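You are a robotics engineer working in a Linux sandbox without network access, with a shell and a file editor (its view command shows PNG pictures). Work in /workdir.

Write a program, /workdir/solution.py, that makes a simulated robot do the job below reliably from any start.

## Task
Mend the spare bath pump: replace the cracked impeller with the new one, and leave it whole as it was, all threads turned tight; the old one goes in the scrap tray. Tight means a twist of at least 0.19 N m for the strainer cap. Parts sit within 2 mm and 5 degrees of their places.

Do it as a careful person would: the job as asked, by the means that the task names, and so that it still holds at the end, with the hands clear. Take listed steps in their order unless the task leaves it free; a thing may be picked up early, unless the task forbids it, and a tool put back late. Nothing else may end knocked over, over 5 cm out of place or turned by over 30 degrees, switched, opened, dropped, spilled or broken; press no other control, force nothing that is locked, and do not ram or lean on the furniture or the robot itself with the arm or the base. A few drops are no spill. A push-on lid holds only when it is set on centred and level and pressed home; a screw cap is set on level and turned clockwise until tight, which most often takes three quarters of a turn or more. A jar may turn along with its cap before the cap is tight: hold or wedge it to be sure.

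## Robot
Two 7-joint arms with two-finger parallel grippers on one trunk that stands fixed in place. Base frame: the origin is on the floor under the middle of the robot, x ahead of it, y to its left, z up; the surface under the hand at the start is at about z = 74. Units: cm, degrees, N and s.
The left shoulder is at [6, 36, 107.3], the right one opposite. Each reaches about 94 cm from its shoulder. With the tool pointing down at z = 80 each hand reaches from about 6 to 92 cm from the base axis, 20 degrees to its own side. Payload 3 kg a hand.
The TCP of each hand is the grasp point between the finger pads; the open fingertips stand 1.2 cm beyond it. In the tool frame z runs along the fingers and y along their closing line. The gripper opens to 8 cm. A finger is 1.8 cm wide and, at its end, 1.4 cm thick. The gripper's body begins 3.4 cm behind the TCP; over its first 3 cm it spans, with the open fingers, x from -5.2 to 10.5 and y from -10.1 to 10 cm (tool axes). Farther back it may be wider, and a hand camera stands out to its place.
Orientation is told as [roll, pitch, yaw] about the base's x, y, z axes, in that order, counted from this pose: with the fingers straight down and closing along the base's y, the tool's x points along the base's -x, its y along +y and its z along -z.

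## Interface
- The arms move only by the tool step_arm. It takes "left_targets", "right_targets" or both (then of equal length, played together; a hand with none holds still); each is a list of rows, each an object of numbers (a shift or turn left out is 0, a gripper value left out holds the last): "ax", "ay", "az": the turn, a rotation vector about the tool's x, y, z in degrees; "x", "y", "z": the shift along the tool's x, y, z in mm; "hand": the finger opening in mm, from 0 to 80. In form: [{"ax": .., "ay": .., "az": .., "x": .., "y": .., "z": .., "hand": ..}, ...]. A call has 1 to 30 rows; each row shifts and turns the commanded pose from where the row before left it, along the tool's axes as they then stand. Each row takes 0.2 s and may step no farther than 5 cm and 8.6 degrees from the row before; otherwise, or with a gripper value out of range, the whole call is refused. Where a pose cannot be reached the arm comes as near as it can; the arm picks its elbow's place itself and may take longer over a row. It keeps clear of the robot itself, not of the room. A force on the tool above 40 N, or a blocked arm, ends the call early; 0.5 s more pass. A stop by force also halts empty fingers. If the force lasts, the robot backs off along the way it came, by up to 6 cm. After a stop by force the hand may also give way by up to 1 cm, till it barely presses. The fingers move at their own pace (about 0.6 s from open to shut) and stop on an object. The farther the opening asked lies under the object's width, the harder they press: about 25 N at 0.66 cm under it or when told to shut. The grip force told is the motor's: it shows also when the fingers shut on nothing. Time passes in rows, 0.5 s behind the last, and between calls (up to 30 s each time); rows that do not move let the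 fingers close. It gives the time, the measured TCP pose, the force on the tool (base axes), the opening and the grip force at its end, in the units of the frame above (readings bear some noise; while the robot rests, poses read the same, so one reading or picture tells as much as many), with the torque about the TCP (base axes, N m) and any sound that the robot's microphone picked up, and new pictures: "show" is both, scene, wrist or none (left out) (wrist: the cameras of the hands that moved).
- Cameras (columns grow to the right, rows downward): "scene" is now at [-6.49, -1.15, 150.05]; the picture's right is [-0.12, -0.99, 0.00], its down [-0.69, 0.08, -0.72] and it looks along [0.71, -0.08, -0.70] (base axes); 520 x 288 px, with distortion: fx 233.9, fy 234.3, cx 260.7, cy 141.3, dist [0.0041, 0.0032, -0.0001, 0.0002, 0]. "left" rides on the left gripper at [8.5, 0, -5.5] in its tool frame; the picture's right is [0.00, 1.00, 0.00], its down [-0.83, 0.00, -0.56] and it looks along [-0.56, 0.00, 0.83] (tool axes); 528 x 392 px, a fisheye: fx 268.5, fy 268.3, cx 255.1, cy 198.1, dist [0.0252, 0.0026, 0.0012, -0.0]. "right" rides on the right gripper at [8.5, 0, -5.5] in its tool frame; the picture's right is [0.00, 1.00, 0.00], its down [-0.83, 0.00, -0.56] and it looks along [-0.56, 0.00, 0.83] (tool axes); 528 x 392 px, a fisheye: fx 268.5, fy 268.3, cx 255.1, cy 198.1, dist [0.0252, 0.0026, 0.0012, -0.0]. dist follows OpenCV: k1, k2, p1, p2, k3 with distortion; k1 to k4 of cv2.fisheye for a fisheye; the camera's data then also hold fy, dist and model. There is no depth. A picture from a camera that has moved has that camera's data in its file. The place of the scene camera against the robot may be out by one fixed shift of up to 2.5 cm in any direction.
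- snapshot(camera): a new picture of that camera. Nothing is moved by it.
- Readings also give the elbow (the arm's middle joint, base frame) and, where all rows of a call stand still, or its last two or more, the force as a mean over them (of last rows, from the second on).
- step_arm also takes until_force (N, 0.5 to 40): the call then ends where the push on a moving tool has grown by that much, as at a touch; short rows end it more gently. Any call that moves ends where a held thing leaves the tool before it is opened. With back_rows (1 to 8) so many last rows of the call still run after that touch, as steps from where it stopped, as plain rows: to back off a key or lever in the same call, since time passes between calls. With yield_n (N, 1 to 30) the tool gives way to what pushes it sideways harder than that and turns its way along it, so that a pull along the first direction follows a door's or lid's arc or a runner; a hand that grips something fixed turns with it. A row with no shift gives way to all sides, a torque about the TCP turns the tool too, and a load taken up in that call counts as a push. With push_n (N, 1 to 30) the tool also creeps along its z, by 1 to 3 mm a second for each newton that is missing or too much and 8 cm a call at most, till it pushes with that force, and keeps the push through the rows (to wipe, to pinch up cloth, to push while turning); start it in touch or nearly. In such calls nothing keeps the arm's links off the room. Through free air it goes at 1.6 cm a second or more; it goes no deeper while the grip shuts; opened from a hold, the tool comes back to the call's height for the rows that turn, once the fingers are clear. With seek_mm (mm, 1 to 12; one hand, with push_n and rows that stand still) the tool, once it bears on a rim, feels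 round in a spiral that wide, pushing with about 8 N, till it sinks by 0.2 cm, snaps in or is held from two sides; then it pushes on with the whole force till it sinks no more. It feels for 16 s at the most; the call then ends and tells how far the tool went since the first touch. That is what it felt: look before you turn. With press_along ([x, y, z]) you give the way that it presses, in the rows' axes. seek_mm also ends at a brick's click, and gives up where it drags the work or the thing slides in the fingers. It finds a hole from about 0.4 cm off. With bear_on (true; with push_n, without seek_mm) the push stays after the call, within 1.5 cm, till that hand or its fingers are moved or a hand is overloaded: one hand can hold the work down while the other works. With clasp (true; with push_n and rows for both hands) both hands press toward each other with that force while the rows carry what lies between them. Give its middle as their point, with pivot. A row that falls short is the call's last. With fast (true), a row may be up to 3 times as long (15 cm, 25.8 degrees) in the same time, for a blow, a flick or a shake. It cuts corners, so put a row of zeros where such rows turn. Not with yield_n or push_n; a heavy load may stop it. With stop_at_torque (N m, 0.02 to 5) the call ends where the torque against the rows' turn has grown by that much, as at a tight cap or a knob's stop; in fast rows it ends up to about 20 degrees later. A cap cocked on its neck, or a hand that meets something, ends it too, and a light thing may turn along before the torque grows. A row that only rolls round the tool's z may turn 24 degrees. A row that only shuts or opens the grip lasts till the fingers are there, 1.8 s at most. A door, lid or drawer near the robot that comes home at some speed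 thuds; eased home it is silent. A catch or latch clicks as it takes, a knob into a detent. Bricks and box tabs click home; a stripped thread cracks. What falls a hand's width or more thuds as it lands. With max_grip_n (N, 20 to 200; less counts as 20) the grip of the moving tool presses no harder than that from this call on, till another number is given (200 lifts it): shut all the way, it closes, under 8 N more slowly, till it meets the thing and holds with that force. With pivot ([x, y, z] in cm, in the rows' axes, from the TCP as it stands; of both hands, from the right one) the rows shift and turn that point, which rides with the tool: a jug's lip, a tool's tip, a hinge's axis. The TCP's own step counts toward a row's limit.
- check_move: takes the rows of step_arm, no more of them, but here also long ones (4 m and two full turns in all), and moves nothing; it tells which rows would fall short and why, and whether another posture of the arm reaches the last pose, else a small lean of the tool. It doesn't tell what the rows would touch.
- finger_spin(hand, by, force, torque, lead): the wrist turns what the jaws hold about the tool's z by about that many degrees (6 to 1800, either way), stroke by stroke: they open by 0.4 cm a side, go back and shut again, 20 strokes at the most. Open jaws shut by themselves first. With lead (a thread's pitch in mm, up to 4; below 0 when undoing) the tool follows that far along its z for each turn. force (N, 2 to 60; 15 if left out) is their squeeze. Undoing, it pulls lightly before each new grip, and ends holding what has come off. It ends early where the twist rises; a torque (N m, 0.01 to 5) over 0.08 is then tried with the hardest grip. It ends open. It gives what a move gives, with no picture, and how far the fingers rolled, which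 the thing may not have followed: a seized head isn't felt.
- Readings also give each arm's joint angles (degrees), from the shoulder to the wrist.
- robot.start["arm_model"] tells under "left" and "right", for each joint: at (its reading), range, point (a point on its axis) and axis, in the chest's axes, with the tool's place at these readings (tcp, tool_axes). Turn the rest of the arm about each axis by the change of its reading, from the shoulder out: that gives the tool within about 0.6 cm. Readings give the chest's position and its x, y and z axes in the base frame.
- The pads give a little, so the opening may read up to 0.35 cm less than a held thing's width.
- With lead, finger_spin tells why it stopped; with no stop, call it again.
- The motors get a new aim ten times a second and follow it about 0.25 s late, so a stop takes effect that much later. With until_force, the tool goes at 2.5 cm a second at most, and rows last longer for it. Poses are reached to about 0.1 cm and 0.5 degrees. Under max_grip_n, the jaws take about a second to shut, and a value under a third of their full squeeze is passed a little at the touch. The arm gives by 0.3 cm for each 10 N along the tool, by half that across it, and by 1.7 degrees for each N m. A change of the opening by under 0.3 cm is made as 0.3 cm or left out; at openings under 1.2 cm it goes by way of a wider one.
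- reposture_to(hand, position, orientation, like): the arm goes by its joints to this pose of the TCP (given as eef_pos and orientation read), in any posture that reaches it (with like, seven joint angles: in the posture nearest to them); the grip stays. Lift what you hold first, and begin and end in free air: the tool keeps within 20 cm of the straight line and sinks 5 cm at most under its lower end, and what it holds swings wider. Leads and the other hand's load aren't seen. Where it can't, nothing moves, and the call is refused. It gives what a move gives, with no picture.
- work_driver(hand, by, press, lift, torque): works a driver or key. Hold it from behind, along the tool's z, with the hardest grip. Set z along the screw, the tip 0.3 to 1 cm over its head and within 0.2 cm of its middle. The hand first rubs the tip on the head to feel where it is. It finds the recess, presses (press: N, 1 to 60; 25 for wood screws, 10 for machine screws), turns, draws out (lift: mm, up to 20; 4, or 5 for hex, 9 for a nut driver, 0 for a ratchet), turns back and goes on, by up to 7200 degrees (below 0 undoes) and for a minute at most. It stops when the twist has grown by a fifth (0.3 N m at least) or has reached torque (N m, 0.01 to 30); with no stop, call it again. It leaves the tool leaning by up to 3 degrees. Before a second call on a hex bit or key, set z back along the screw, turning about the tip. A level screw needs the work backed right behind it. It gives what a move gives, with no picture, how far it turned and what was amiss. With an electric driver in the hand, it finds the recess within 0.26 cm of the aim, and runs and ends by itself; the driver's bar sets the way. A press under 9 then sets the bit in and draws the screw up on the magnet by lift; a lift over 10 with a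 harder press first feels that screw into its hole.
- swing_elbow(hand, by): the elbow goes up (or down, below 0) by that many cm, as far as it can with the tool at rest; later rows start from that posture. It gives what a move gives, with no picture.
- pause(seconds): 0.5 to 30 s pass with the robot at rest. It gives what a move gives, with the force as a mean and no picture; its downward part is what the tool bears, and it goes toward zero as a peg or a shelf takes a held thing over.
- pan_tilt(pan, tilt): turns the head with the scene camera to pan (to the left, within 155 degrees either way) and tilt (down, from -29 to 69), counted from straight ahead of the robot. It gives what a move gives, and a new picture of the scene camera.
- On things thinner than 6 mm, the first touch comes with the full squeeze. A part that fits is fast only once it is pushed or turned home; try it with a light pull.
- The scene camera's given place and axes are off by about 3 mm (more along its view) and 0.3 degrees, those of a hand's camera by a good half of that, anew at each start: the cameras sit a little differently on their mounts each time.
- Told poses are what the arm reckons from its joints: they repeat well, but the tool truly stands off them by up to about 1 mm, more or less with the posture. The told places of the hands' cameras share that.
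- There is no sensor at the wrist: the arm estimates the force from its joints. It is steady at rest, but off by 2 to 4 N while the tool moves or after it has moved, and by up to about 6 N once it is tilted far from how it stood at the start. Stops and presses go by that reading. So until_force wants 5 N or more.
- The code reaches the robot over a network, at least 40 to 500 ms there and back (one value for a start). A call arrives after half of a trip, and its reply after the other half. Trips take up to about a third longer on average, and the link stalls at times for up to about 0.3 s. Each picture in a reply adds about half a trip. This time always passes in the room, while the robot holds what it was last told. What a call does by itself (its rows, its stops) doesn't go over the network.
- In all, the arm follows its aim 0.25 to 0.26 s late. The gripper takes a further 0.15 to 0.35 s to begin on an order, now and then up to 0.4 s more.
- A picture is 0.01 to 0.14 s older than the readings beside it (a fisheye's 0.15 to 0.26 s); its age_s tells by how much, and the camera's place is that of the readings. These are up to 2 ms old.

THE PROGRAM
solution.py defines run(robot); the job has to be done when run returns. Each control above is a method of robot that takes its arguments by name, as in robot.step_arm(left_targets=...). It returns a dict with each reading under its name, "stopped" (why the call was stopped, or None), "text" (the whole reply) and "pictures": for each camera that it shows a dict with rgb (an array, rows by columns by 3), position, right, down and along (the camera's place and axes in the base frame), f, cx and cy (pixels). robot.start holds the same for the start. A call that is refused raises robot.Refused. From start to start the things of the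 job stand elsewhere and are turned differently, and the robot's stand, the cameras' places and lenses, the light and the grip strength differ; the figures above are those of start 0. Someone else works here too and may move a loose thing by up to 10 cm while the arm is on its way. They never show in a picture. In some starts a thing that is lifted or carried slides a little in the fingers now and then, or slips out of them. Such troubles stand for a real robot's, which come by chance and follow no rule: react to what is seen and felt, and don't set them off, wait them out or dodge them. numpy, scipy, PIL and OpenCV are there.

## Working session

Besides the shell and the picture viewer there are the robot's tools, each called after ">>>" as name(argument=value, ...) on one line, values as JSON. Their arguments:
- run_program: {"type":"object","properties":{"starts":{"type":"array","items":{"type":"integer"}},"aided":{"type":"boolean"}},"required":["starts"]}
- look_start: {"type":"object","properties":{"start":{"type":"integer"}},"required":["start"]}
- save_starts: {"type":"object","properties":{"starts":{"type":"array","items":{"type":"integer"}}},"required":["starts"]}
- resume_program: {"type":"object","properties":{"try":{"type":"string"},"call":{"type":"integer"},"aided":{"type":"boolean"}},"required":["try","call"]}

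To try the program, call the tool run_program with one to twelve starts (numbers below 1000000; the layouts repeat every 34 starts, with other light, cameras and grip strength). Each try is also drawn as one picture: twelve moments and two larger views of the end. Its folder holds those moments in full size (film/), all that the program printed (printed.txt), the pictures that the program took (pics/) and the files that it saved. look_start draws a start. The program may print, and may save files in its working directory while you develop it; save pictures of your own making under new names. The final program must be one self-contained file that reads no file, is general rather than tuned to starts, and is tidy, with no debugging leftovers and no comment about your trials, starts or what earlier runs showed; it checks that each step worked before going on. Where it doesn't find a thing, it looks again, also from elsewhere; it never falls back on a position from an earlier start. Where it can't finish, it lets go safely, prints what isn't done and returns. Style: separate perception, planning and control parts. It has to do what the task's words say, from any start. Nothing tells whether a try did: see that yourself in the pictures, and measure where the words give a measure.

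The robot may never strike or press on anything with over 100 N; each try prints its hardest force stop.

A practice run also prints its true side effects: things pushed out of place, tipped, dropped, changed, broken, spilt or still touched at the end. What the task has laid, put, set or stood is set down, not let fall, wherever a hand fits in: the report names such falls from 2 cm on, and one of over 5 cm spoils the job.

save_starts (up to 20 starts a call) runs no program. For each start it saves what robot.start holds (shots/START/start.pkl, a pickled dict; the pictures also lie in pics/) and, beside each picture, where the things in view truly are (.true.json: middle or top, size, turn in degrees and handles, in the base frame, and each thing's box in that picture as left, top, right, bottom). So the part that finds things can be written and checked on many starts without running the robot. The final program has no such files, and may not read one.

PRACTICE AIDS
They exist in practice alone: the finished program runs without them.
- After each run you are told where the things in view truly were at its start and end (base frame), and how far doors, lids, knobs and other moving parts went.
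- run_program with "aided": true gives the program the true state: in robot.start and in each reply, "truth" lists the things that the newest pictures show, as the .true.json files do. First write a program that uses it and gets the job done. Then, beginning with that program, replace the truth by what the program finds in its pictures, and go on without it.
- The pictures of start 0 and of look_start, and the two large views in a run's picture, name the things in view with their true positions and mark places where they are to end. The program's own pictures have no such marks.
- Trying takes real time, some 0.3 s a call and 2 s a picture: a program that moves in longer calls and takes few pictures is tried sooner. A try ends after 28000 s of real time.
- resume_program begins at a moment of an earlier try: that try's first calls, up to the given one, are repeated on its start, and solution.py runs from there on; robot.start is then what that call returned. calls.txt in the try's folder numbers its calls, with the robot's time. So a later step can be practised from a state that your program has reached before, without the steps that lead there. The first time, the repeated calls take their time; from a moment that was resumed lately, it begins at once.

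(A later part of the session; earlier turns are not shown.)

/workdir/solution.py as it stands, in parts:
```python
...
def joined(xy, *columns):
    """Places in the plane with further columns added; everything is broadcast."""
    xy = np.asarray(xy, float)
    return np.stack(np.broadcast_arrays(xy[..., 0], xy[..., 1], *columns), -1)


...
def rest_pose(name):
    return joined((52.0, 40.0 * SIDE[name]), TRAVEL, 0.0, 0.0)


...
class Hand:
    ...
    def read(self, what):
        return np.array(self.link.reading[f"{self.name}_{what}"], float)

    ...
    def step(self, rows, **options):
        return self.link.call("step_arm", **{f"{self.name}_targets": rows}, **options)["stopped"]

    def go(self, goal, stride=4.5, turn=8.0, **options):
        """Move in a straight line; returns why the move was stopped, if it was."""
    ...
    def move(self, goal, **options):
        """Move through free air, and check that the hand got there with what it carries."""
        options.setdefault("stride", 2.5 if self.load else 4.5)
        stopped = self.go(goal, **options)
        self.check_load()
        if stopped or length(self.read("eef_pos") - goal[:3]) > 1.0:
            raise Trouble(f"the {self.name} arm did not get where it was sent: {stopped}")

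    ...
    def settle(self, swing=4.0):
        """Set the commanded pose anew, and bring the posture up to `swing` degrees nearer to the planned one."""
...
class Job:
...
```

>>> run_program(starts=[7,0,22], aided=true)

```text
start 7: the program ran to its end; ended at 646 s after 429 calls; force stops 0; side effects: none; picture: runs/018_start7/film.png
truly, at the start (base frame, cm): spare bath pump middle [49.9, -9.3, 78.1], turned -122.0 degrees; new impeller middle [72.5, -20.0, 75.9], turned -85.0 degrees; pump cover middle [49.0, -8.8, 82.9], turned -122.0 degrees; pump filter middle [49.0, -8.8, 83.8], turned -122.0 degrees; strainer cap middle [49.0, -8.8, 83.3], turned -122.0 degrees; pump scrap top [65.5, 23.9, 74.4], turned -63.0 degrees; scrap tray middle [65.5, 23.9, 74.8], turned -63.0 degrees; spare bath pump leaflet middle [95.1, 6.0, 87.3], turned -97.0 degrees; spares dish middle [72.5, -20.0, 74.8], turned -85.0 degrees
truly, at the end (base frame, cm): spare bath pump middle [49.9, -9.3, 78.1], turned -121.0 degrees; pump filter middle [49.1, -8.8, 83.8], turned -110.0 degrees; strainer cap middle [49.0, -8.7, 83.3], turned -136.0 degrees; cracked impeller middle [65.6, 24.0, 75.9], turned -168.0 degrees; pump scrap top [65.5, 23.9, 74.4], turned -63.0 degrees; scrap tray middle [65.5, 23.9, 74.8], turned -63.0 degrees
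the cap is tight at 0.54 N m
done
t=646 real=1674 calls=429 pics=53

start 0: the program ran to its end; ended at 652 s after 404 calls; force stops 0; side effects: none; picture: runs/018_start0/film.png
truly, at the start (base frame, cm): spare bath pump middle [65.2, -7.9, 78.1], turned 65.0 degrees; new impeller middle [71.1, 15.0, 75.9], turned 93.0 degrees; pump filter middle [66.1, -8.4, 83.8], turned 65.0 degrees; strainer cap middle [66.1, -8.4, 83.3], turned 65.0 degrees; pump scrap top [64.4, -40.1, 74.4], turned 85.0 degrees; spare bath pump leaflet middle [41.8, -11.5, 87.3], turned 77.0 degrees; blue shorts middle [43.1, -54.6, 77.4], its own corners (two of the hem, then the upper outer ends) [[47.7, -55.6, 74.1], [46.8, -42.7, 74.1], [36.4, -42.8, 74.5], [33.8, -57.6, 74.2]], the middle of its top edge [41.1, -47.0, 74.1], 18% lying open; scrap tray middle [64.4, -40.1, 74.8], turned 85.0 degrees; yellow t-shirt middle [42.2, 26.6, 77.2], its own corners (two of the hem, then the upper outer ends) [[50.1, 27.0, 74.1], [42.9, 26.2, 74.1], [37.3, 36.4, 74.1], [47.7, 18.9, 74.1]], the middle of its top edge [33.8, 28.8, 74.5], 20% lying open; spares dish middle [71.1, 15.0, 74.8], turned 93.0 degrees
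truly, at the end (base frame, cm): spare bath pump middle [64.7, -8.4, 78.1], turned 65.0 degrees; pump filter middle [65.7, -8.8, 83.8], turned 80.0 degrees; strainer cap middle [65.7, -8.8, 83.5], turned 17.0 degrees; cracked impeller middle [64.0, -40.5, 75.9], turned 13.0 degrees; pump scrap top [64.4, -40.1, 74.4], turned 85.0 degrees; yellow t-shirt middle [42.2, 26.6, 77.2], its own corners (two of the hem, then the upper outer ends) [[50.1, 27.0, 74.1], [42.9, 26.2, 74.1], [37.3, 36.4, 74.1], [47.7, 18.9, 74.1]], the middle of its top edge [33.8, 28.8, 74.5], 20% lying open; blue shorts middle [43.1, -54.6, 77.4], its own corners (two of the hem, then the upper outer ends) [[47.7, -55.6, 74.1], [46.8, -42.7, 74.1], [36.4, -42.8, 74.5], [33.8, -57.6, 74.2]], the middle of its top edge [41.1, -47.0, 74.1], 18% lying open; scrap tray middle [64.4, -40.1, 74.8], turned 85.0 degrees; spare bath pump leaflet middle [41.8, -11.5, 87.3], turned 77.0 degrees
the cap is tight at 0.42 N m
done
t=652 real=1650 calls=404 pics=53

start 22: the program ran to its end; ended at 621 s after 407 calls; force stops 0; side effects: none; picture: runs/018_start22/film.png
truly, at the start (base frame, cm): spare bath pump middle [76.9, -11.7, 78.1], turned 51.0 degrees; new impeller middle [81.2, 15.2, 75.9], turned 95.0 degrees; pump filter middle [77.7, -12.4, 83.8], turned 51.0 degrees; strainer cap middle [77.7, -12.4, 83.3], turned 51.0 degrees; pump scrap top [80.2, -28.2, 74.4], turned 120.0 degrees; blue shorts middle [53.1, -49.6, 77.4], its own corners (two of the hem, then the upper outer ends) [[57.7, -50.6, 74.1], [56.8, -37.7, 74.1], [46.4, -37.8, 74.5], [43.8, -52.6, 74.2]], the middle of its top edge [51.1, -42.0, 74.1], 18% lying open; yellow t-shirt middle [52.2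, 31.6, 77.2], its own corners (two of the hem, then the upper outer ends) [[60.1, 32.0, 74.1], [52.9, 31.2, 74.1], [47.3, 41.4, 74.1], [57.7, 23.9, 74.1]], the middle of its top edge [43.8, 33.8, 74.5], 20% lying open; spare bath pump leaflet middle [51.3, -7.2, 87.3], turned 91.0 degrees; spares dish middle [81.2, 15.2, 74.8], turned 95.0 degrees
truly, at the end (base frame, cm): spare bath pump middle [73.4, -9.5, 78.1], turned 166.0 degrees; pump cover middle [73.7, -8.5, 82.9], turned 166.0 degrees; pump filter middle [73.7, -8.6, 83.8], turned 166.0 degrees; strainer cap middle [73.7, -8.5, 83.3], turned -123.0 degrees; cracked impeller middle [80.1, -28.3, 75.9], turned 166.0 degrees; pump scrap top [80.2, -28.2, 74.4], turned 120.0 degrees; spare bath pump leaflet middle [51.3, -7.2, 87.3], turned 91.0 degrees; scrap tray middle [80.2, -28.2, 74.8], turned 120.0 degrees; spares dish middle [81.2, 15.2, 74.8], turned 95.0 degrees; yellow t-shirt middle [52.2, 31.6, 77.2], its own corners (two of the hem, then the upper outer ends) [[60.1, 32.0, 74.1], [52.9, 31.2, 74.1], [47.3, 41.4, 74.1], [57.7, 23.9, 74.1]], the middle of its top edge [43.8, 33.8, 74.5], 20% lying open
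the cap is tight at 0.52 N m
FAILED Trouble the left arm did not get where it was sent: None
t=621 real=1666 calls=407 pics=51
```

```bash
cd /workdir; for s in 0 7 22; do echo == $s; grep "SEE\|CALC" runs/018_start$s/log.txt | grep -v plan_station | sed 's/^ *[0-9.]* //; s/SEE //; s/prepare\///; s/ tilt 0$//; s/  */ /g' | cut -c1-170; done | head -70
```

```text
== 0
c23 v007 find_pump: strainer_cap foot 74.00 [66.01 -8.44] fit 0.49 off [ 0.41 -0.04] err [-0.09 -0.04] [81.0, 85.6]
c23 CALC find_barb (154.0, 0.16758228377685572)
c28 v008 shift_pump: strainer_cap foot 74.00 [66.08 -8.5 ] fit 0.39 off [ 0.07 -0.06] err [-0.02 -0.1 ] [81.0, 85.6]
c31 v009 shift_pump/grasp:pump strainer_cap foot 74.00 [65.79 -8.7 ] fit 0.30 off [-0.29 -0.2 ] err [-0.31 -0.3 ] [81.0, 85.6]
c42 v010 find_pump: strainer_cap foot 74.00 [ 64.11 -10.67] fit 0.48 off [ 0.13 -0.26] err [ 0.01 -0.17] [81.0, 85.6]
c42 CALC find_barb (94.0, 0.20393509296424472)
c46 v011 hold_pump/calibrate: strainer_cap foot 74.00 [ 64.25 -10.64] fit 0.43 off [0.14 0.03] err [ 0.15 -0.14] [81.0, 85.6]
c49 v012 hold_pump/calibrate: strainer_cap foot 74.00 [ 64.12 -10.7 ] fit 0.39 off [ 0.01 -0.03] err [ 0.02 -0.2 ] [81.0, 85.6]
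c52 v013 hold_pump/calibrate: strainer_cap foot 74.00 [ 63.97 -10.69] fit 0.40 off [-0.14 -0.02] err [-0.13 -0.19] [81.0, 85.6]
c52 CALC camera_misplacement (([0.16, 0.23]), np.float64(0.0013782180755388396))
c55 v014 hold_pump/pump_in_place: strainer_cap foot 74.00 [ 64.1 -10.47] fit 0.44 off [-0.01 0.2 ] err [-0. 0.03] [81.0, 85.6]
c58 v015 hold_pump/pump_in_place: strainer_cap foot 74.00 [ 64.11 -10.45] fit 0.43 off [0.01 0.02] err [0.01 0.05] [81.0, 85.6]
c61 v016 hold_pump/pump_in_place: strainer_cap foot 74.00 [ 64.11 -10.47] fit 0.44 off [-0. -0.02] err [0.01 0.03] [81.0, 85.6]
c66 v017 unscrew/sight: strainer_cap foot 74.00 [ 64.09 -10.45] fit 0.40 off [-0.01 0.02] err [-0.01 0.05] [81.0, 85.6]
c67 CALC find_height (81.21257262409371, 0.3133765459060669)
c72 v019 unscrew/grasp:strainer_cap strainer_cap foot 81.00 [ 64.12 -10.41] fit 0.36 off [0.03 0.04] err [0.02 0.09] [81.0, 85.6]
c154 v020 take_out/sight:filter pump_filter foot 82.50 [ 64.04 -10.5 ] fit 0.48 off [-0.06 -0.05] err [-0.06 -0. ] [82.5, 85.2]
c155 CALC find_height (82.723602531954, 0.5139408111572266)
c158 v022 take_out/grasp:filter pump_filter foot 82.50 [ 63.98 -10.53] fit 0.40 off [-0.06 -0.02] err [-0.12 -0.03] [82.5, 85.2]
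c173 v023 take_out/sight:cover pump_cover foot 81.60 [ 64.02 -10.51] fit 0.47 off [-0.07 -0.06] err [-0.08 0.09] [81.6, 84.2]
c174 CALC find_height (81.8920855356798, 0.39847856760025024)
c177 v025 take_out/grasp:cover pump_cover foot 81.60 [ 63.94 -10.48] fit 0.48 off [-0.08 0.03] err [-0.06 0.12] [81.6, 84.2]
c190 v026 take_out/sight:cracked_impeller neck foot 74.00 [ 64.08 -10.39] fit 0.54 off [-0.01 0.06]
c191 CALC find_height (80.5648478957361, 0.23227985203266144)
c194 v028 take_out/grasp:cracked_impeller cracked_impeller foot 80.60 [ 64.07 -10.46] fit 0.31 off [-0.01 -0.06] err [-0.03 0.04] [80.6, 83.6]
c206 v029 put_in/take:new_impeller new_impeller foot 74.40 [71.07 14.96] fit 0.45 off [0.27 0.16] err [-0.03 -0.04] [74.4, 77.4]
c209 v030 put_in/take/grasp:new_impeller new_impeller foot 74.40 [71.04 15. ] fit 0.40 off [-0.03 0.04] err [-0.06 -0. ] [74.4, 77.4]
c216 v031 put_in/insert:new_impeller new_impeller foot 86.10 [ 64.1 -10.34] fit 0.24 off [0.02 0.05] err [0. 0.06] [86.0, 89.0]
c223 v032 put_in/sight:new_impeller new_impeller foot 80.60 [ 64.17 -10.5 ] fit 0.38 off [ 0.08 -0.11] err [ 0.07 -0. ] [80.6, 83.6]
c224 CALC find_height (80.33152433508943, 0.28771135210990906)
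c228 v034 put_in/take:cover pump_cover foot 74.00 [78.03 1.6 ] fit 0.54 off [0.02 0.04] err [-0.07 -0. ] [74.0, 76.6]
c231 v035 put_in/take/grasp:cover pump_cover foot 74.00 [78.01 1.63] fit 0.45 off [-0.02 0.03] err [-0.09 0.03] [74.0, 76.6]
c238 v036 put_in/insert:cover pump_cover foot 87.10 [ 63.98 -10.42] fit 0.20 off [-0.1 -0.03] err [-0.12 -0.02] [87.0, 89.6]
c245 v037 put_in/sight:cover pump_cover foot 81.60 [ 64.11 -10.38] fit 0.47 off [0.03 0.01] err [0.01 0.02] [81.6, 84.2]
c246 CALC find_height (81.88379234473369, 0.3915974497795105)
c252 v039 put_in/take:filter pump_filter foot 74.00 [60.11 9.63] fit 0.57 off [0.1 0.07] err [0.01 0.13] [74.0, 76.6]
c255 v040 put_in/take/grasp:filter pump_filter foot 74.00 [60.05 9.61] fit 0.56 off [-0.06 -0.02] err [-0.05 0.11] [74.0, 76.6]
c262 v041 put_in/insert:filter pump_filter foot 88.00 [ 63.94 -10.43] fit 0.35 off [-0.14 -0.03] err [-0.06 -0.03] [87.9, 90.6]
c269 v042 put_in/sight:filter pump_filter foot 82.50 [ 64.11 -10.44] fit 0.47 off [ 0.02 -0.05] err [0.01 0.06] [82.5, 85.2]
c270 CALC find_height (82.73171778648766, 0.5419752597808838)
c276 v044 put_in/take:strainer_cap strainer_cap foot 74.00 [72.08 -3.38] fit 0.39 off [0.07 1.06] err [-0.02 0.02] [74.0, 78.5]
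c279 v045 put_in/take/grasp:strainer_cap strainer_cap foot 74.00 [72. -3.38] fit 0.34 off [-0.08 -0.01] err [-0.1 0.02] [74.0, 78.5]
c286 v046 put_in/insert:strainer_cap strainer_cap foot 86.50 [ 64.03 -10.54] fit 0.25 off [-0.05 -0.15] err [-0.07 -0.14] [86.4, 91.0]
c354 CALC find_height (81.42340963317628, 0.3035707175731659)
c367 v048 bring/take:cracked_impeller cracked_impeller foot 74.00 [69.9 3.65] fit 0.36 off [-0.11 0.1 ] err [-0.1 0.15] [74.0, 77.0]
c370 v049 bring/take/grasp:cracked_impeller cracked_impeller foot 74.00 [69.88 3.61] fit 0.32 off [-0.03 -0.04] err [-0.12 0.11] [74.0, 77.0]
c384 v050 return_pump/find_pump: strainer_cap foot 74.00 [ 63.92 -10.23] fit 0.48 off [-0.16 0.16] err [-0.18 0.17] [81.2, 85.8]
c384 CALC find_barb (94.0, 0.193959652756911)
c390 v051 return_pump/shift_pump: strainer_cap foot 74.00 [ 64.52 -10.58] fit 0.37 off [ 0.6 -0.34] err [ 0.42 -0.18] [81.2, 85.8]
c393 v052 return_pump/shift_pump/grasp:pump strainer_cap foot 74.00 [ 64.55 -10.65] fit 0.36 off [ 0.03 -0.07] err [ 0.45 -0.25] [81.2, 85.8]
c402 v053 return_pump/find_pump: strainer_cap foot 74.00 [65.73 -8.74] fit 0.50 off [-0.36 -0.23] err [0.03 0.06] [81.2, 85.8]
c402 CALC find_barb (156.0, 0.16985086625413762)
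== 7
c23 v007 find_pump: strainer_cap foot 74.00 [49.08 -8.85] fit 0.49 off [-0.52 -0.05] err [ 0.08 -0.05] [81.0, 85.6]
c23 CALC find_barb (330.0, 0.18395317888249466)
c28 v008 shift_pump: strainer_cap foot 74.00 [49.1 -8.7] fit 0.38 off [0.02 0.15] err [0.1 0.1] [81.0, 85.6]
c31 v009 shift_pump/grasp:pump strainer_cap foot 74.00 [48.82 -8.82] fit 0.28 off [-0.28 -0.12] err [-0.18 -0.02] [81.0, 85.6]
c40 v010 find_pump: strainer_cap foot 74.00 [49.14 -8.84] fit 0.46 off [0.09 0.06] err [0.14 0.06] [81.0, 85.6]
c40 CALC find_barb (302.0, 0.2535637563019114)
c46 v011 hold_pump/calibrate: strainer_cap foot 74.00 [48.95 -8.93] fit 0.44 off [-0.19 -0.09] err [-0.05 -0.03] [81.0, 85.6]
c49 v012 hold_pump/calibrate: strainer_cap foot 74.00 [48.94 -8.87] fit 0.45 off [-0.2 -0.03] err [-0.06 0.03] [81.0, 85.6]
c52 v013 hold_pump/calibrate: strainer_cap foot 74.00 [48.91 -8.79] fit 0.44 off [-0.23 0.05] err [-0.09 0.11] [81.0, 85.6]
c52 CALC camera_misplacement (([0.14, 0.01]), np.float64(0.019166434254614728))
c55 v014 hold_pump/pump_in_place: strainer_cap foot 74.00 [49.04 -8.85] fit 0.45 off [-0.1 -0.01] err [0.04 0.05] [81.0, 85.6]
c58 v015 hold_pump/pump_in_place: strainer_cap foot 74.00 [49.05 -8.84] fit 0.45 off [0.02 0.01] err [0.05 0.06] [81.0, 85.6]
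c61 v016 hold_pump/pump_in_place: strainer_cap foot 74.00 [49.03 -8.84] fit 0.45 off [-0.02 -0. ] err [0.03 0.06] [81.0, 85.6]
c66 v017 unscrew/sight: strainer_cap foot 74.00 [49.13 -8.82] fit 0.42 off [0.09 0.02] err [0.03 0.08] [81.0, 85.6]
c67 CALC find_height (80.67158062440623, 0.3160801827907562)
c72 v019 unscrew/grasp:strainer_cap strainer_cap foot 81.00 [49.14 -8.83] fit 0.33 off [ 0.01 -0.01] err [0.04 0.07] [81.0, 85.6]
```

```bash
cd /workdir; grep " tighten" runs/018_start0/log.txt | grep -v regrip | sed 's/^ *[0-9.]* //; s/step . tighten: //;s/  */ /g' | cut -c1-190; echo; tail -n 32 runs/018_start22/log.txt | grep -v "^ *File\|^    " | tail -n 9 | cut -c1-250
```

```text
c289 10 {'stop_at_torque': 0.25} [64.07, -10.32, 85.08] F [0.6, -3.2, 0.5] Tz -0.07 0.48 w 5.62 24.7 j4 56.1 
c293 10 {'stop_at_torque': 0.25} [64.13, -10.28, 85.07] F [1.4, -2.7, 1.4] Tz 0.1 0.51 w 5.67 24.8 j4 55.6 
c297 10 {'stop_at_torque': 0.25} [64.11, -10.34, 85.07] F [-1.0, -2.9, 3.9] Tz -0.2 0.45 w 5.64 24.7 j4 55.1 
c301 10 {'stop_at_torque': 0.25} [64.11, -10.34, 85.04] F [1.1, -2.1, -0.8] Tz -0.02 0.48 w 5.61 24.8 j4 55.7 
c305 10 {'stop_at_torque': 0.25} [64.1, -10.26, 85.04] F [1.8, -1.7, -2.2] Tz 0.32 0.46 w 5.67 25.5 j4 55.6 
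c309 10 {'stop_at_torque': 0.25} [64.09, -10.3, 85.06] F [-0.7, -1.9, -0.4] Tz 0.1 0.49 w 5.64 24.9 j4 82.0 STOP stopped in row 5 (left hand): the torque grew by the amount asked; the comman
c310 1 [64.11, -10.3, 85.05] F [-1.2, -1.8, -0.4] Tz 0.16 0.4 w 5.64 24.6 j4 81.3 
c311 1 [64.1, -10.3, 85.05] F [-1.2, -1.2, -0.6] Tz 0.12 0.43 w 5.64 25.1 j4 80.8 
c312 1 [64.11, -10.3, 85.05] F [-1.6, -1.0, -0.6] Tz 0.04 0.41 w 5.64 25.1 j4 80.2 
c313 1 [64.11, -10.31, 85.05] F [-1.7, -1.6, -0.5] Tz 0.08 0.41 w 5.64 25.1 j4 79.5 
c314 1 [64.11, -10.33, 85.05] F [-1.8, -1.2, -1.0] Tz 0.1 0.44 w 5.64 24.9 j4 78.9 
c315 1 [64.11, -10.33, 85.05] F [-2.1, -0.8, -0.4] Tz 0.19 0.42 w 5.64 24.5 j4 78.3 
c316 1 [64.12, -10.33, 85.05] F [-2.3, -0.2, -0.4] Tz 0.16 0.43 w 5.64 25.1 j4 77.7 
c317 1 [64.11, -10.33, 85.05] F [-2.3, -0.9, -0.7] Tz -0.05 0.42 w 5.64 25.4 j4 76.8 
c318 1 [64.12, -10.34, 85.05] F [-2.4, -0.6, -0.2] Tz -0.02 0.44 w 5.64 25.0 j4 76.2 
c319 1 [64.11, -10.33, 85.05] F [-2.7, -0.7, 0.5] Tz 0.04 0.46 w 5.64 25.1 j4 75.5 
c320 1 [64.12, -10.34, 85.05] F [-1.8, -1.0, -0.8] Tz -0.01 0.42 w 5.64 24.9 j4 74.8 
c321 1 [64.12, -10.34, 85.05] F [-2.2, -1.1, -0.8] Tz -0.04 0.42 w 5.64 24.6 j4 74.1 
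c325 10 {'stop_at_torque': 0.25} [64.1, -10.38, 84.8] F [-2.0, -1.5, -1.4] Tz -0.03 0.59 w 5.59 24.6 j4 55.2 STOP stopped in row 10 (left hand): the torque grew by the amount asked; the comm
c326 1 [64.12, -10.38, 84.8] F [-2.0, -1.2, -2.0] Tz -0.03 0.53 w 5.59 25.1 j4 54.2 
c327 1 [64.12, -10.39, 84.8] F [-2.4, -0.4, -1.6] Tz -0.01 0.52 w 5.59 24.6 j4 52.9 
c328 1 [64.12, -10.39, 84.8] F [-2.0, -0.6, -1.0] Tz -0.05 0.53 w 5.59 25.2 j4 51.6 
c332 10 {'stop_at_torque': 0.25} [64.07, -10.38, 84.76] F [-1.9, -1.4, -0.7] Tz 0.08 0.43 w 5.64 25.1 j4 55.6 
c336 10 {'stop_at_torque': 0.25} [64.1, -10.41, 84.72] F [-2.2, -1.2, -1.4] Tz 0.03 0.45 w 5.7 24.5 j4 57.5 STOP stopped in row 10 (left hand): the torque grew by the amount asked; the comma
c337 1 [64.11, -10.4, 84.72] F [-3.1, -0.3, -1.3] Tz 0.14 0.34 w 5.7 24.7 j4 56.5 
c338 1 [64.1, -10.39, 84.72] F [-2.8, -1.2, -1.4] Tz 0.13 0.35 w 5.7 25.3 j4 55.4 
c339 1 [64.11, -10.4, 84.72] F [-3.2, -1.1, -1.5] Tz 0.11 0.35 w 5.7 24.6 j4 54.1 
c340 1 [64.11, -10.4, 84.72] F [-2.8, -0.5, -1.5] Tz 0.09 0.36 w 5.7 25.5 j4 52.9 
c341 1 [64.11, -10.4, 84.72] F [-2.4, -0.2, -1.5] Tz 0.03 0.35 w 5.7 24.8 j4 51.2 
c342 1 [64.11, -10.4, 84.72] F [-2.6, -0.4, -2.2] Tz -0.05 0.37 w 5.7 25.0 j4 49.8 
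c346 10 {'stop_at_torque': 0.25} [64.12, -10.35, 84.61] F [-0.2, 0.0, -1.8] Tz -0.03 0.76 w 5.67 25.4 j4 55.1 
c350 10 {'stop_at_torque': 0.25} [64.12, -10.34, 84.58] F [0.3, -0.5, -0.5] Tz -0.07 0.41 w 5.61 24.7 j4 54.9 
c351 1 [64.12, -10.35, 84.6] F [0.0, 0.0, -0.6] Tz -0.03 0.38 w 5.61 24.9 j4 53.7 
c352 1 74.0 [64.12, -10.35, 84.58] F [-1.1, -0.8, -1.1] Tz 0.05 0.5 w 7.41 0.1 j4 53.7 
c353 2 [64.13, -10.31, 90.06] F [-1.4, 0.4, -2.0] Tz 0.06 0.51 w 7.41 0.0 j4 54.1 

 614.3 c404 step l withdraw: 1  80.0 [73.61, -8.33, 79.45] F [0.4, -0.8, -0.8] Tz 0.13 0.0 w 8.0 0.0 j4 59.9  
 615.7 c405 step l withdraw: 4   [73.67, -4.39, 79.51] F [-0.8, 0.4, 1.4] Tz 0.28 0.0 w 8.0 0.0 j4 65.6  
 617.1 c406 step l withdraw: 4   [73.7, -4.37, 93.39] F [-0.3, 0.2, -0.3] Tz 0.1 0.07 w 8.0 0.1 j4 78.5  
 621.2 c407 step l return_pump/find_pump/look_down_on/take_turn/rest/travel: 16   [52.98, 40.34, 112.28] F [0.1, -0.3, -0.9] Tz 0.05 0.08 w 8.0 0.1 j4 127.4  
 621.2 c407 Traceback (most recent call last):
<run_path>.Trouble: the left arm did not get where it was sent: None
```

```bash
cd /workdir; for s in 7 22; do grep " tighten" runs/018_start$s/log.txt | grep -v regrip | sed 's/^ *[0-9.]* //; s/step . tighten: //;s/  */ /g;s/{.stop_at_torque.: 0.25}//;s/stopped in//' | cut -c1-110 | awk '$2!=1 || NR>30' | tail -n 26; echo; done; grep -n " unscrew" runs/018_start0/log.txt | grep -v "SEE\|CALC" | sed 's/^[0-9]*: *[0-9.]* //; s/step . unscrew//;s/  */ /g' | grep -v regrip| cut -c1-110; grep "c34[2-9]\|c350" runs/018_start0/log.txt | cut -c1-150
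```

```text
c303 10  [49.13, -8.91, 85.02] F [-3.7, -0.3, -1.0] Tz 0.0 -0.36 w 5.67 36.1 j4 138.6 
c307 10  [49.15, -8.88, 84.98] F [-2.2, -2.3, -1.1] Tz 0.07 -0.37 w 5.59 35.9 j4 138.6 
c311 10  [49.11, -8.93, 84.97] F [-0.8, 0.6, -0.7] Tz 0.24 -0.31 w 5.67 35.8 j4 138.7 
c315 10  [49.13, -8.97, 85.03] F [-3.2, 1.3, -0.6] Tz 0.18 -0.24 w 5.65 35.9 j4 138.7 
c319 10  [49.09, -8.96, 84.96] F [-3.0, -0.1, 0.0] Tz 0.01 -0.12 w 5.59 36.6 j4 138.7 
c323 10  [49.1, -8.95, 84.99] F [-1.4, -0.2, -0.6] Tz 0.21 -0.13 w 5.63 36.5 j4 138.7 STOP  row 10 (right hand
c330 20  [49.11, -8.95, 84.5] F [-1.4, 0.8, -0.5] Tz 0.24 -0.21 w 5.69 35.5 j4 138.3 
c334 20  [49.1, -8.88, 84.48] F [-1.5, 0.2, -0.8] Tz 0.1 -0.08 w 5.63 36.0 j4 137.6 STOP  row 18 (right hand):
c350 20  [49.13, -8.92, 84.5] F [-2.4, 0.1, -0.1] Tz 0.12 -0.11 w 5.63 36.4 j4 126.6 STOP  row 3 (right hand):
c352 1 [49.11, -8.92, 84.49] F [-2.4, 0.3, -0.2] Tz 0.21 -0.16 w 5.63 35.7 j4 127.2 
c353 1 [49.11, -8.92, 84.49] F [-2.2, 0.2, -0.6] Tz 0.21 -0.17 w 5.63 35.5 j4 127.5 
c354 1 [49.11, -8.92, 84.49] F [-1.9, 0.0, -1.2] Tz 0.15 -0.16 w 5.63 36.3 j4 127.9 
c355 1 [49.11, -8.93, 84.49] F [-1.9, -0.2, -2.0] Tz 0.03 -0.17 w 5.63 36.2 j4 128.3 
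c356 1 [49.09, -8.93, 84.49] F [-1.5, 0.4, -2.3] Tz 0.02 -0.16 w 5.63 35.3 j4 128.6 
c357 1 [49.1, -8.93, 84.49] F [-1.4, 0.0, -2.2] Tz 0.0 -0.17 w 5.63 35.9 j4 128.9 
c358 1 [49.1, -8.93, 84.49] F [-1.5, 0.4, -2.3] Tz 0.08 -0.18 w 5.63 35.9 j4 129.2 
c359 1 [49.1, -8.93, 84.49] F [-1.2, 0.4, -2.8] Tz 0.2 -0.17 w 5.63 36.2 j4 129.5 
c360 1 [49.09, -8.93, 84.49] F [-1.2, 0.9, -2.5] Tz 0.23 -0.17 w 5.63 36.1 j4 129.8 
c361 1 [49.09, -8.94, 84.49] F [-1.1, 0.8, -2.2] Tz 0.2 -0.17 w 5.63 35.9 j4 130.1 
c362 1 [49.09, -8.94, 84.48] F [-0.9, 0.6, -2.0] Tz 0.18 -0.18 w 5.63 35.8 j4 130.5 
c366 20  [49.06, -8.95, 84.39] F [-1.1, 1.4, -1.2] Tz 0.06 -0.27 w 5.67 35.9 j4 138.3 
c370 20  [49.08, -8.96, 84.38] F [-1.5, 0.6, -1.1] Tz 0.13 -0.36 w 5.67 36.1 j4 135.9 STOP  row 14 (right hand
c371 1 [49.06, -8.96, 84.38] F [-1.2, 0.0, -1.0] Tz 0.3 -0.47 w 5.67 36.3 j4 136.0 
c372 1 [49.03, -8.96, 84.38] F [-1.0, 0.3, -1.6] Tz 0.54 -0.79 w 5.67 36.3 j4 136.2 
c373 1 74.0 [49.06, -8.94, 84.38] F [-1.4, 0.5, -0.3] Tz 0.16 -0.24 w 7.35 0.1 j4 136.3 
c374 2 [49.01, -8.95, 89.88] F [-1.7, 0.8, -2.5] Tz -0.16 -0.26 w 7.35 0.0 j4 138.0 

c324 10  [73.62, -8.68, 85.07] F [-2.1, -0.3, 3.6] Tz 0.01 0.15 w 5.65 38.0 j4 98.4 
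c328 10  [73.59, -8.74, 85.07] F [-1.8, -0.4, 5.8] Tz -0.1 -0.01 w 5.6 37.9 j4 98.5 
c332 10  [73.63, -8.67, 85.02] F [-2.3, -0.4, 3.1] Tz 0.07 -0.08 w 5.67 38.0 j4 98.5 
c336 10  [73.58, -8.72, 84.97] F [-3.1, -1.0, 0.4] Tz 0.1 0.12 w 5.65 37.6 j4 98.6 
c340 10  [73.63, -8.73, 84.96] F [-3.6, 0.1, -0.5] Tz 0.0 0.17 w 5.6 38.4 j4 98.5 
c344 10  [73.61, -8.73, 84.98] F [-3.1, -0.5, -1.5] Tz -0.06 0.18 w 5.65 38.2 j4 98.7 
c348 10  [73.62, -8.72, 85.04] F [-3.5, -0.4, 0.9] Tz -0.07 0.2 w 5.65 37.7 j4 98.6 
c352 10  [73.59, -8.72, 84.96] F [-1.9, -1.0, -0.3] Tz 0.16 0.14 w 5.6 38.1 j4 98.8 
c356 10  [73.59, -8.74, 85.01] F [-2.5, -0.3, 1.4] Tz 0.1 0.23 w 5.6 38.2 j4 98.8 
c360 10  [73.61, -8.72, 84.98] F [-4.8, -0.9, -0.8] Tz 0.08 0.13 w 5.6 37.8 j4 98.7 
c364 10  [73.59, -8.74, 84.98] F [-4.2, -0.5, -0.3] Tz -0.03 0.15 w 5.6 38.3 j4 99.0 
c368 20  [73.6, -8.74, 85.01] F [-4.2, -1.6, 0.8] Tz 0.1 0.23 w 5.6 37.9 j4 98.8 
c372 20  [73.6, -8.77, 84.97] F [-3.4, -0.9, -0.3] Tz 0.12 0.14 w 5.6 37.9 j4 99.0 
c376 20  [73.65, -8.72, 84.97] F [-3.8, -1.0, 0.0] Tz -0.03 0.28 w 5.55 38.3 j4 98.8 
c380 20  [73.62, -8.79, 85.04] F [-0.3, -1.7, 1.0] Tz -0.04 0.1 w 5.6 38.3 j4 95.6 STOP  row 17 (right hand): 
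c396 20  [73.67, -8.66, 84.33] F [0.1, 0.3, 0.2] Tz 0.01 0.24 w 5.65 37.5 j4 71.1 STOP  row 2 (right hand): th
c399 1 74.0 [73.69, -8.69, 84.34] F [0.0, -0.4, -0.9] Tz -0.11 0.19 w 7.45 0.2 j4 72.4 
c400 2 [73.65, -8.66, 89.79] F [1.6, -0.3, -0.4] Tz -0.03 0.18 w 7.45 0.1 j4 73.2 

c64 /sight/travel: 2 [64.1, -10.53, 89.82] F [-1.5, -0.3, -0.4] Tz -0.05 0.61 w 7.38 0.0 j4 80.5 
c65 repo l unscrew/sight/travel: 0 [64.09, -10.52, 89.83] F [-1.7, -0.2, -0.5] Tz -0.04 0.61 w 7.38 0.1 j4 80.
c68 /travel: 4 [64.09, -10.41, 89.74] F [-2.6, -1.4, -2.4] Tz -0.09 0.6 w 7.38 0.0 j4 55.4 
c69 repo l unscrew/travel: 0 [64.06, -10.43, 89.8] F [-2.4, -1.8, -2.2] Tz -0.2 0.59 w 7.38 0.1 j4 55.7 
c70 /grasp:strainer_cap 1 [64.06, -10.43, 89.8] F [-2.3, -1.8, -2.1] Tz -0.18 0.6 w 7.38 0.0 j4 55.7 
c71 /grasp:strainer_cap 11 {'until_force': 8.0} [64.02, -10.45, 84.35] F [-2.5, -0.8, -0.2] Tz 0.08 0.6 w 7.38
c73 /grasp:strainer_cap 1 0.0 [64.05, -10.46, 84.39] F [-2.2, -0.9, 0.0] Tz 0.03 0.67 w 5.63 24.9 j4 55.1 
c74 : 10 [64.09, -10.46, 84.42] F [0.0, -2.4, 3.0] Tz -0.11 0.72 w 5.63 24.9 j4 93.4 
c78 : 10 [64.1, -10.46, 84.35] F [0.6, -1.3, -0.1] Tz 0.05 0.72 w 5.62 25.3 j4 93.3 
c82 : 10 [64.09, -10.46, 84.43] F [0.3, -1.8, 1.8] Tz 0.09 0.54 w 5.68 25.0 j4 93.4 
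c86 : 10 [64.09, -10.48, 84.38] F [-0.5, -2.1, 0.9] Tz 0.04 0.51 w 5.63 24.8 j4 93.3 
c90 : 10 [64.1, -10.46, 84.38] F [0.2, -1.7, 1.0] Tz 0.06 0.44 w 5.62 25.1 j4 93.3 
c94 : 10 [64.1, -10.42, 84.42] F [-0.9, -2.4, 3.3] Tz 0.11 0.43 w 5.68 24.9 j4 93.6 
c98 : 10 [64.08, -10.43, 84.42] F [1.3, -3.3, 2.5] Tz 0.0 0.47 w 5.62 25.3 j4 93.6 
c102 : 10 [64.14, -10.47, 84.44] F [-1.9, -1.6, 1.5] Tz -0.11 0.62 w 5.63 25.2 j4 93.2 
c106 : 10 [64.1, -10.44, 84.42] F [0.5, -1.3, 3.9] Tz 0.03 0.49 w 5.69 24.9 j4 93.6 
c110 : 10 [64.08, -10.45, 84.41] F [-1.2, -1.3, 0.1] Tz 0.03 0.59 w 5.62 25.2 j4 93.5 
c114 : 10 [64.1, -10.41, 84.43] F [0.3, -2.5, 2.8] Tz 0.04 0.54 w 5.63 25.0 j4 93.8 
c118 : 10 [64.12, -10.44, 84.38] F [-1.1, -0.1, 1.4] Tz 0.12 0.71 w 5.69 25.1 j4 93.8 
c122 : 10 [64.13, -10.42, 84.4] F [-0.2, -2.2, -0.4] Tz 0.09 0.66 w 5.62 24.6 j4 93.9 
c126 : 10 [64.12, -10.41, 84.4] F [-0.5, -1.8, -0.1] Tz 0.13 0.54 w 5.63 25.1 j4 93.8 
c127 /cap_is_free: 3 [64.1, -10.48, 84.57] F [1.3, -0.4, -9.3] Tz 0.21 0.31 w 5.63 25.0 j4 93.8 
c128 /cap_is_free: 3 [64.11, -10.47, 84.41] F [-1.5, -2.0, 0.6] Tz 0.17 0.33 w 5.63 24.6 j4 93.7 
c132 : 10 [64.08, -10.47, 84.39] F [1.3, -1.8, 0.8] Tz -0.07 0.34 w 5.69 25.0 j4 93.9 
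c133 /cap_is_free: 3 [64.12, -10.49, 84.62] F [2.8, -1.5, -8.5] Tz -0.06 0.24 w 5.69 25.1 j4 93.9 
c134 /cap_is_free: 3 [64.09, -10.47, 84.39] F [0.8, -1.8, -0.6] Tz -0.02 0.56 w 5.69 25.2 j4 93.9 
c138 : 10 [64.05, -10.42, 84.35] F [-0.5, -0.6, 0.1] Tz 0.04 0.37 w 5.61 24.6 j4 94.2 
c139 /cap_is_free: 3 [64.08, -10.42, 84.98] F [-0.7, 0.1, -0.1] Tz -0.04 0.4 w 5.61 24.6 j4 94.4 
c140 /cap_is_free: 3 [64.07, -10.44, 84.35] F [-0.6, -0.5, 1.4] Tz -0.04 0.51 w 5.61 25.7 j4 94.0 
 547.3 c342 step l tighten: 1   [64.11, -10.4, 84.72] F [-2.6, -0.4, -2.2] Tz -0.05 0.37 w 5.7 25.0 j4 49.8  
 548.6 c343 step l tighten/regrip: 1  74.0 [64.11, -10.4, 84.72] F [-2.0, -1.0, -2.4] Tz -0.06 0.37 w 7.4 0.1 j4 49.8  
 551.1 c344 step l tighten/regrip: 8   [64.09, -10.29, 84.67] F [-0.9, -0.2, 1.0] Tz 0.16 0.44 w 7.4 0.0 j4 93.6  
 553.0 c345 step l tighten/regrip: 1  0.0 [64.08, -10.3, 84.65] F [-0.8, -0.1, 0.8] Tz 0.13 0.42 w 5.67 24.8 j4 93.6  
 555.8 c346 step l tighten: 10 {'stop_at_torque': 0.25}  [64.12, -10.35, 84.61] F [-0.2, 0.0, -1.8] Tz -0.03 0.76 w 5.67 25.4 j4 55.1  
 557.1 c347 step l tighten/regrip: 1  74.0 [64.12, -10.36, 84.61] F [-1.5, -0.3, -1.4] Tz -0.01 0.76 w 7.36 0.0 j4 55.2  
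 559.7 c348 step l tighten/regrip: 8   [64.08, -10.31, 84.64] F [-0.6, -1.5, 0.1] Tz -0.1 0.76 w 7.36 0.1 j4 93.5  
 561.5 c349 step l tighten/regrip: 1  0.0 [64.07, -10.32, 84.63] F [-0.7, -1.3, 0.3] Tz -0.13 0.8 w 5.61 24.6 j4 93.5  
 565.0 c350 step l tighten: 10 {'stop_at_torque': 0.25}  [64.12, -10.34, 84.58] F [0.3, -0.5, -0.5] Tz -0.07 0.41 w 5.61 24.7 j4 54.9  
```

```bash
cd /workdir; grep "c28[6-9] \|c29[0-9] \|c30[0-9] \|c32[1-5] " runs/018_start0/log.txt | grep -v SEE | sed 's/^ *[0-9.]* //; s/step . //;s/  */ /g;s/{.stop_at_torque.: 0.25}//;s/stopped in//' | cut -c1-250; echo;  grep "c7[3-9] \|c8[0-2] " runs/018_start0/log.txt | grep -v SEE | sed 's/^ *[0-9.]* //; s/step . //;s/  */ /g' | cut -c1-150; ls runs/018_start0 | head -5; grep -n "^ *\(74\|76\|293\)\b" runs/018_start0/calls.txt | cut -c1-600
```

```text
c287 put_in/insert:strainer_cap 1 [64.07, -10.39, 89.78] F [-1.2, -0.5, -0.2] Tz -0.08 0.58 w 5.62 25.2 j4 94.9 
c288 put_in/insert:strainer_cap 10 {'until_force': 12.0} [64.06, -10.42, 85.13] F [-3.5, -0.9, 4.3] Tz 0.07 0.66 w 5.62 25.6 j4 93.6 
c289 tighten: 10  [64.07, -10.32, 85.08] F [0.6, -3.2, 0.5] Tz -0.07 0.48 w 5.62 24.7 j4 56.1 
c290 tighten/regrip: 1 74.0 [64.08, -10.3, 84.98] F [-0.9, -0.7, -1.6] Tz -0.05 0.47 w 7.42 0.1 j4 56.0 
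c291 tighten/regrip: 8 [64.07, -10.31, 85.21] F [-0.1, -0.6, 1.2] Tz -0.1 0.49 w 7.42 0.0 j4 93.7 
c292 tighten/regrip: 1 0.0 [64.08, -10.3, 85.12] F [-0.6, -0.3, 1.4] Tz -0.03 0.47 w 5.67 24.7 j4 93.7 
c293 tighten: 10  [64.13, -10.28, 85.07] F [1.4, -2.7, 1.4] Tz 0.1 0.51 w 5.67 24.8 j4 55.6 
c294 tighten/regrip: 1 74.0 [64.12, -10.3, 85.08] F [-1.5, -1.0, -1.3] Tz 0.05 0.52 w 7.37 0.0 j4 55.6 
c295 tighten/regrip: 8 [64.11, -10.37, 85.09] F [-1.4, -1.6, -0.5] Tz 0.11 0.55 w 7.37 0.2 j4 93.7 
c296 tighten/regrip: 1 0.0 [64.07, -10.35, 85.12] F [-0.8, -1.1, 0.1] Tz 0.15 0.57 w 5.64 25.2 j4 93.9 
c297 tighten: 10  [64.11, -10.34, 85.07] F [-1.0, -2.9, 3.9] Tz -0.2 0.45 w 5.64 24.7 j4 55.1 
c298 tighten/regrip: 1 74.0 [64.12, -10.34, 85.06] F [-1.8, -1.8, -1.3] Tz -0.24 0.37 w 7.44 0.0 j4 55.2 
c299 tighten/regrip: 8 [64.12, -10.32, 85.09] F [-0.2, -0.6, 0.7] Tz -0.04 0.36 w 7.44 0.0 j4 93.6 
c300 tighten/regrip: 1 0.0 [64.08, -10.36, 85.09] F [-0.5, -0.7, 1.1] Tz -0.03 0.51 w 5.61 24.7 j4 93.7 
c301 tighten: 10  [64.11, -10.34, 85.04] F [1.1, -2.1, -0.8] Tz -0.02 0.48 w 5.61 24.8 j4 55.7 
c302 tighten/regrip: 1 74.0 [64.12, -10.35, 85.04] F [-1.2, -0.8, -0.7] Tz -0.22 0.34 w 7.41 0.0 j4 54.7 
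c303 tighten/regrip: 8 [64.12, -10.29, 85.09] F [-0.7, -0.2, 0.5] Tz -0.12 0.33 w 7.41 0.0 j4 93.5 
c304 tighten/regrip: 1 0.0 [64.06, -10.27, 85.08] F [-0.7, -0.3, 0.1] Tz 0.02 0.5 w 5.67 25.4 j4 93.8 
c305 tighten: 10  [64.1, -10.26, 85.04] F [1.8, -1.7, -2.2] Tz 0.32 0.46 w 5.67 25.5 j4 55.6 
c306 tighten/regrip: 1 74.0 [64.11, -10.26, 85.04] F [-1.8, -0.8, -2.5] Tz 0.17 0.55 w 7.37 0.0 j4 55.2 
c307 tighten/regrip: 8 [64.08, -10.32, 85.07] F [-1.1, 0.3, -0.5] Tz -0.1 0.58 w 7.37 0.0 j4 93.8 
c308 tighten/regrip: 1 0.0 [64.09, -10.31, 85.08] F [-0.8, 0.5, 0.0] Tz -0.14 0.56 w 5.64 25.4 j4 93.7 
c309 tighten: 10  [64.09, -10.3, 85.06] F [-0.7, -1.9, -0.4] Tz 0.1 0.49 w 5.64 24.9 j4 82.0 STOP  row 5 (left hand): the torque grew by the amount asked; the commanded pose is now the measured one stopped in row 5 (left hand): the torque grew by the
c321 tighten: 1 [64.12, -10.34, 85.05] F [-2.2, -1.1, -0.8] Tz -0.04 0.42 w 5.64 24.6 j4 74.1 
c322 tighten/regrip: 1 74.0 [64.12, -10.35, 85.05] F [-1.7, -1.6, -0.9] Tz -0.09 0.47 w 7.44 0.0 j4 74.1 
c323 tighten/regrip: 5 [64.12, -10.34, 84.81] F [0.2, -0.8, -0.2] Tz -0.21 0.53 w 7.44 0.0 j4 93.7 
c324 tighten/regrip: 1 0.0 [64.07, -10.37, 84.85] F [-0.5, -0.8, -0.2] Tz -0.16 0.54 w 5.59 25.0 j4 93.7 
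c325 tighten: 10  [64.1, -10.38, 84.8] F [-2.0, -1.5, -1.4] Tz -0.03 0.59 w 5.59 24.6 j4 55.2 STOP  row 10 (left hand): the torque grew by the amount asked; the commanded pose is now the measured one stopped in row 10 (left hand): the torque grew by 

c73 unscrew/grasp:strainer_cap 1 0.0 [64.05, -10.46, 84.39] F [-2.2, -0.9, 0.0] Tz 0.03 0.67 w 5.63 24.9 j4 55.1 
c74 unscrew: 10 [64.09, -10.46, 84.42] F [0.0, -2.4, 3.0] Tz -0.11 0.72 w 5.63 24.9 j4 93.4 
c75 unscrew/regrip: 1 74.0 [64.09, -10.44, 84.3] F [-1.2, -0.4, 0.9] Tz -0.04 0.68 w 7.42 0.1 j4 93.1 
c76 unscrew/regrip: 8 [64.04, -10.49, 84.35] F [-1.7, -1.5, -1.4] Tz -0.13 0.69 w 7.42 0.0 j4 55.9 
c77 unscrew/regrip: 1 0.0 [64.08, -10.48, 84.3] F [-0.9, -1.5, -1.2] Tz -0.24 0.71 w 5.62 25.6 j4 55.5 
c78 unscrew: 10 [64.1, -10.46, 84.35] F [0.6, -1.3, -0.1] Tz 0.05 0.72 w 5.62 25.3 j4 93.3 
c79 unscrew/regrip: 1 74.0 [64.08, -10.47, 84.32] F [-1.2, -1.3, 1.0] Tz -0.01 0.64 w 7.42 0.1 j4 93.3 
c80 unscrew/regrip: 8 [64.1, -10.47, 84.43] F [-1.6, -1.7, -1.4] Tz 0.08 0.58 w 7.42 0.1 j4 55.7 
c81 unscrew/regrip: 1 0.0 [64.06, -10.47, 84.38] F [-1.5, -1.9, -1.6] Tz 0.01 0.6 w 5.68 25.0 j4 55.6 
c82 unscrew: 10 [64.09, -10.46, 84.43] F [0.3, -1.8, 1.8] Tz 0.09 0.54 w 5.68 25.0 j4 93.4 
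calls.txt
film
film.png
log.txt
pics
74:74 112.4 s step_arm
76:76 116.1 s step_arm
293:293 466.3 s step_arm
```

```bash
cd /workdir; cat src/[a-d]_*.py > solution.py; cat >> solution.py <<'E'

def run(robot):
    J=Job(robot); h=J.hands['left']; np.set_printoptions(suppress=True,precision=2,linewidth=200)
    h.move(joined((55,30),105,0,0)); h.settle()
    for key,vals in (('z',(0.04,0.1,0.2,0.24,0.3,0.5)),('az',(0.02,0.05,0.1,0.2))):
        for v in vals:
            a=np.r_[h.read('eef_pos'),h.read('orientation')]; h.step([{key:v}]*30); b=np.r_[h.read('eef_pos'),h.read('orientation')]
            print(key,v,'want',30*v/(10 if key=='z' else 1),(b-a)[[2,5]])
    for v in (0.1,0.2,0.3,0.5):
        a=h.read('eef_pos'); h.step([{'z':-v,'az':2*(1 if k<15 else -1)} for k in range(30)]); print('z+turn',v,3*v,h.read('eef_pos')-a)
    h.pose=joined((73.7,-4.4),100,90,82.5); h.pose=joined((55,30),105,0,0); h.settle()
    h.move(joined((60,30),112,0,0)); h.move(joined((60,30),112,90,82.5)); h.move(joined((70,5),108,90,82.5)); h.settle(); print(h.read('eef_pos'))
    h.go(rest_pose('left')); print(h.read('eef_pos'),h.read('orientation')); h.step([{}]*3);print(h.read('eef_pos'),h.read('orientation'))
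E
```

```text
(no output)
```

>>> run_program(starts=[7], aided=true)

```text
start 7: the program ran to its end; ended at 109 s after 23 calls; force stops 0; side effects: none; picture: runs/019_start7/film.png
truly, at the start (base frame, cm): spare bath pump middle [49.9, -9.3, 78.1], turned -122.0 degrees; new impeller middle [72.5, -20.0, 75.9], turned -85.0 degrees; pump cover middle [49.0, -8.8, 82.9], turned -122.0 degrees; pump filter middle [49.0, -8.8, 83.8], turned -122.0 degrees; strainer cap middle [49.0, -8.8, 83.3], turned -122.0 degrees; pump scrap top [65.5, 23.9, 74.4], turned -63.0 degrees; scrap tray middle [65.5, 23.9, 74.8], turned -63.0 degrees; spare bath pump leaflet middle [95.1, 6.0, 87.3], turned -97.0 degrees; spares dish middle [72.5, -20.0, 74.8], turned -85.0 degrees
truly, at the end (base frame, cm): spare bath pump middle [49.9, -9.3, 78.1], turned -122.0 degrees; new impeller middle [72.5, -20.0, 75.9], turned -85.0 degrees; pump cover middle [49.0, -8.8, 82.9], turned -122.0 degrees; pump filter middle [49.0, -8.8, 83.8], turned -122.0 degrees; strainer cap middle [49.0, -8.8, 83.3], turned -122.0 degrees; pump scrap top [65.5, 23.9, 74.4], turned -63.0 degrees; spares dish middle [72.5, -20.0, 74.8], turned -85.0 degrees; scrap tray middle [65.5, 23.9, 74.8], turned -63.0 degrees
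z 0.04 want 0.12 [0. 0.]
z 0.1 want 0.3 [-0.3  0. ]
z 0.2 want 0.6 [-0.64  0.  ]
z 0.24 want 0.72 [-0.59  0.  ]
z 0.3 want 0.9 [-0.84  0.  ]
z 0.5 want 1.5 [-1.51  0.  ]
az 0.02 want 0.6 [ 0.01 -0.5 ]
az 0.05 want 1.5 [ 0.  -1.5]
az 0.1 want 3.0 [ 0. -3.]
az 0.2 want 6.0 [ 0.  -6.2]
z+turn 0.1 0.30000000000000004 [0.01 0.01 0.24]
z+turn 0.2 0.6000000000000001 [-0.01  0.02  0.68]
z+turn 0.3 0.8999999999999999 [-0.04  0.02  0.83]
z+turn 0.5 1.5 [0.01 0.   1.54]
[ 69.99   4.99 107.99]
[ 51.97  39.99 111.96] [-0.1  0.1 -0.1]
[ 51.98  39.96 111.96] [0.  0.2 0.1]
```

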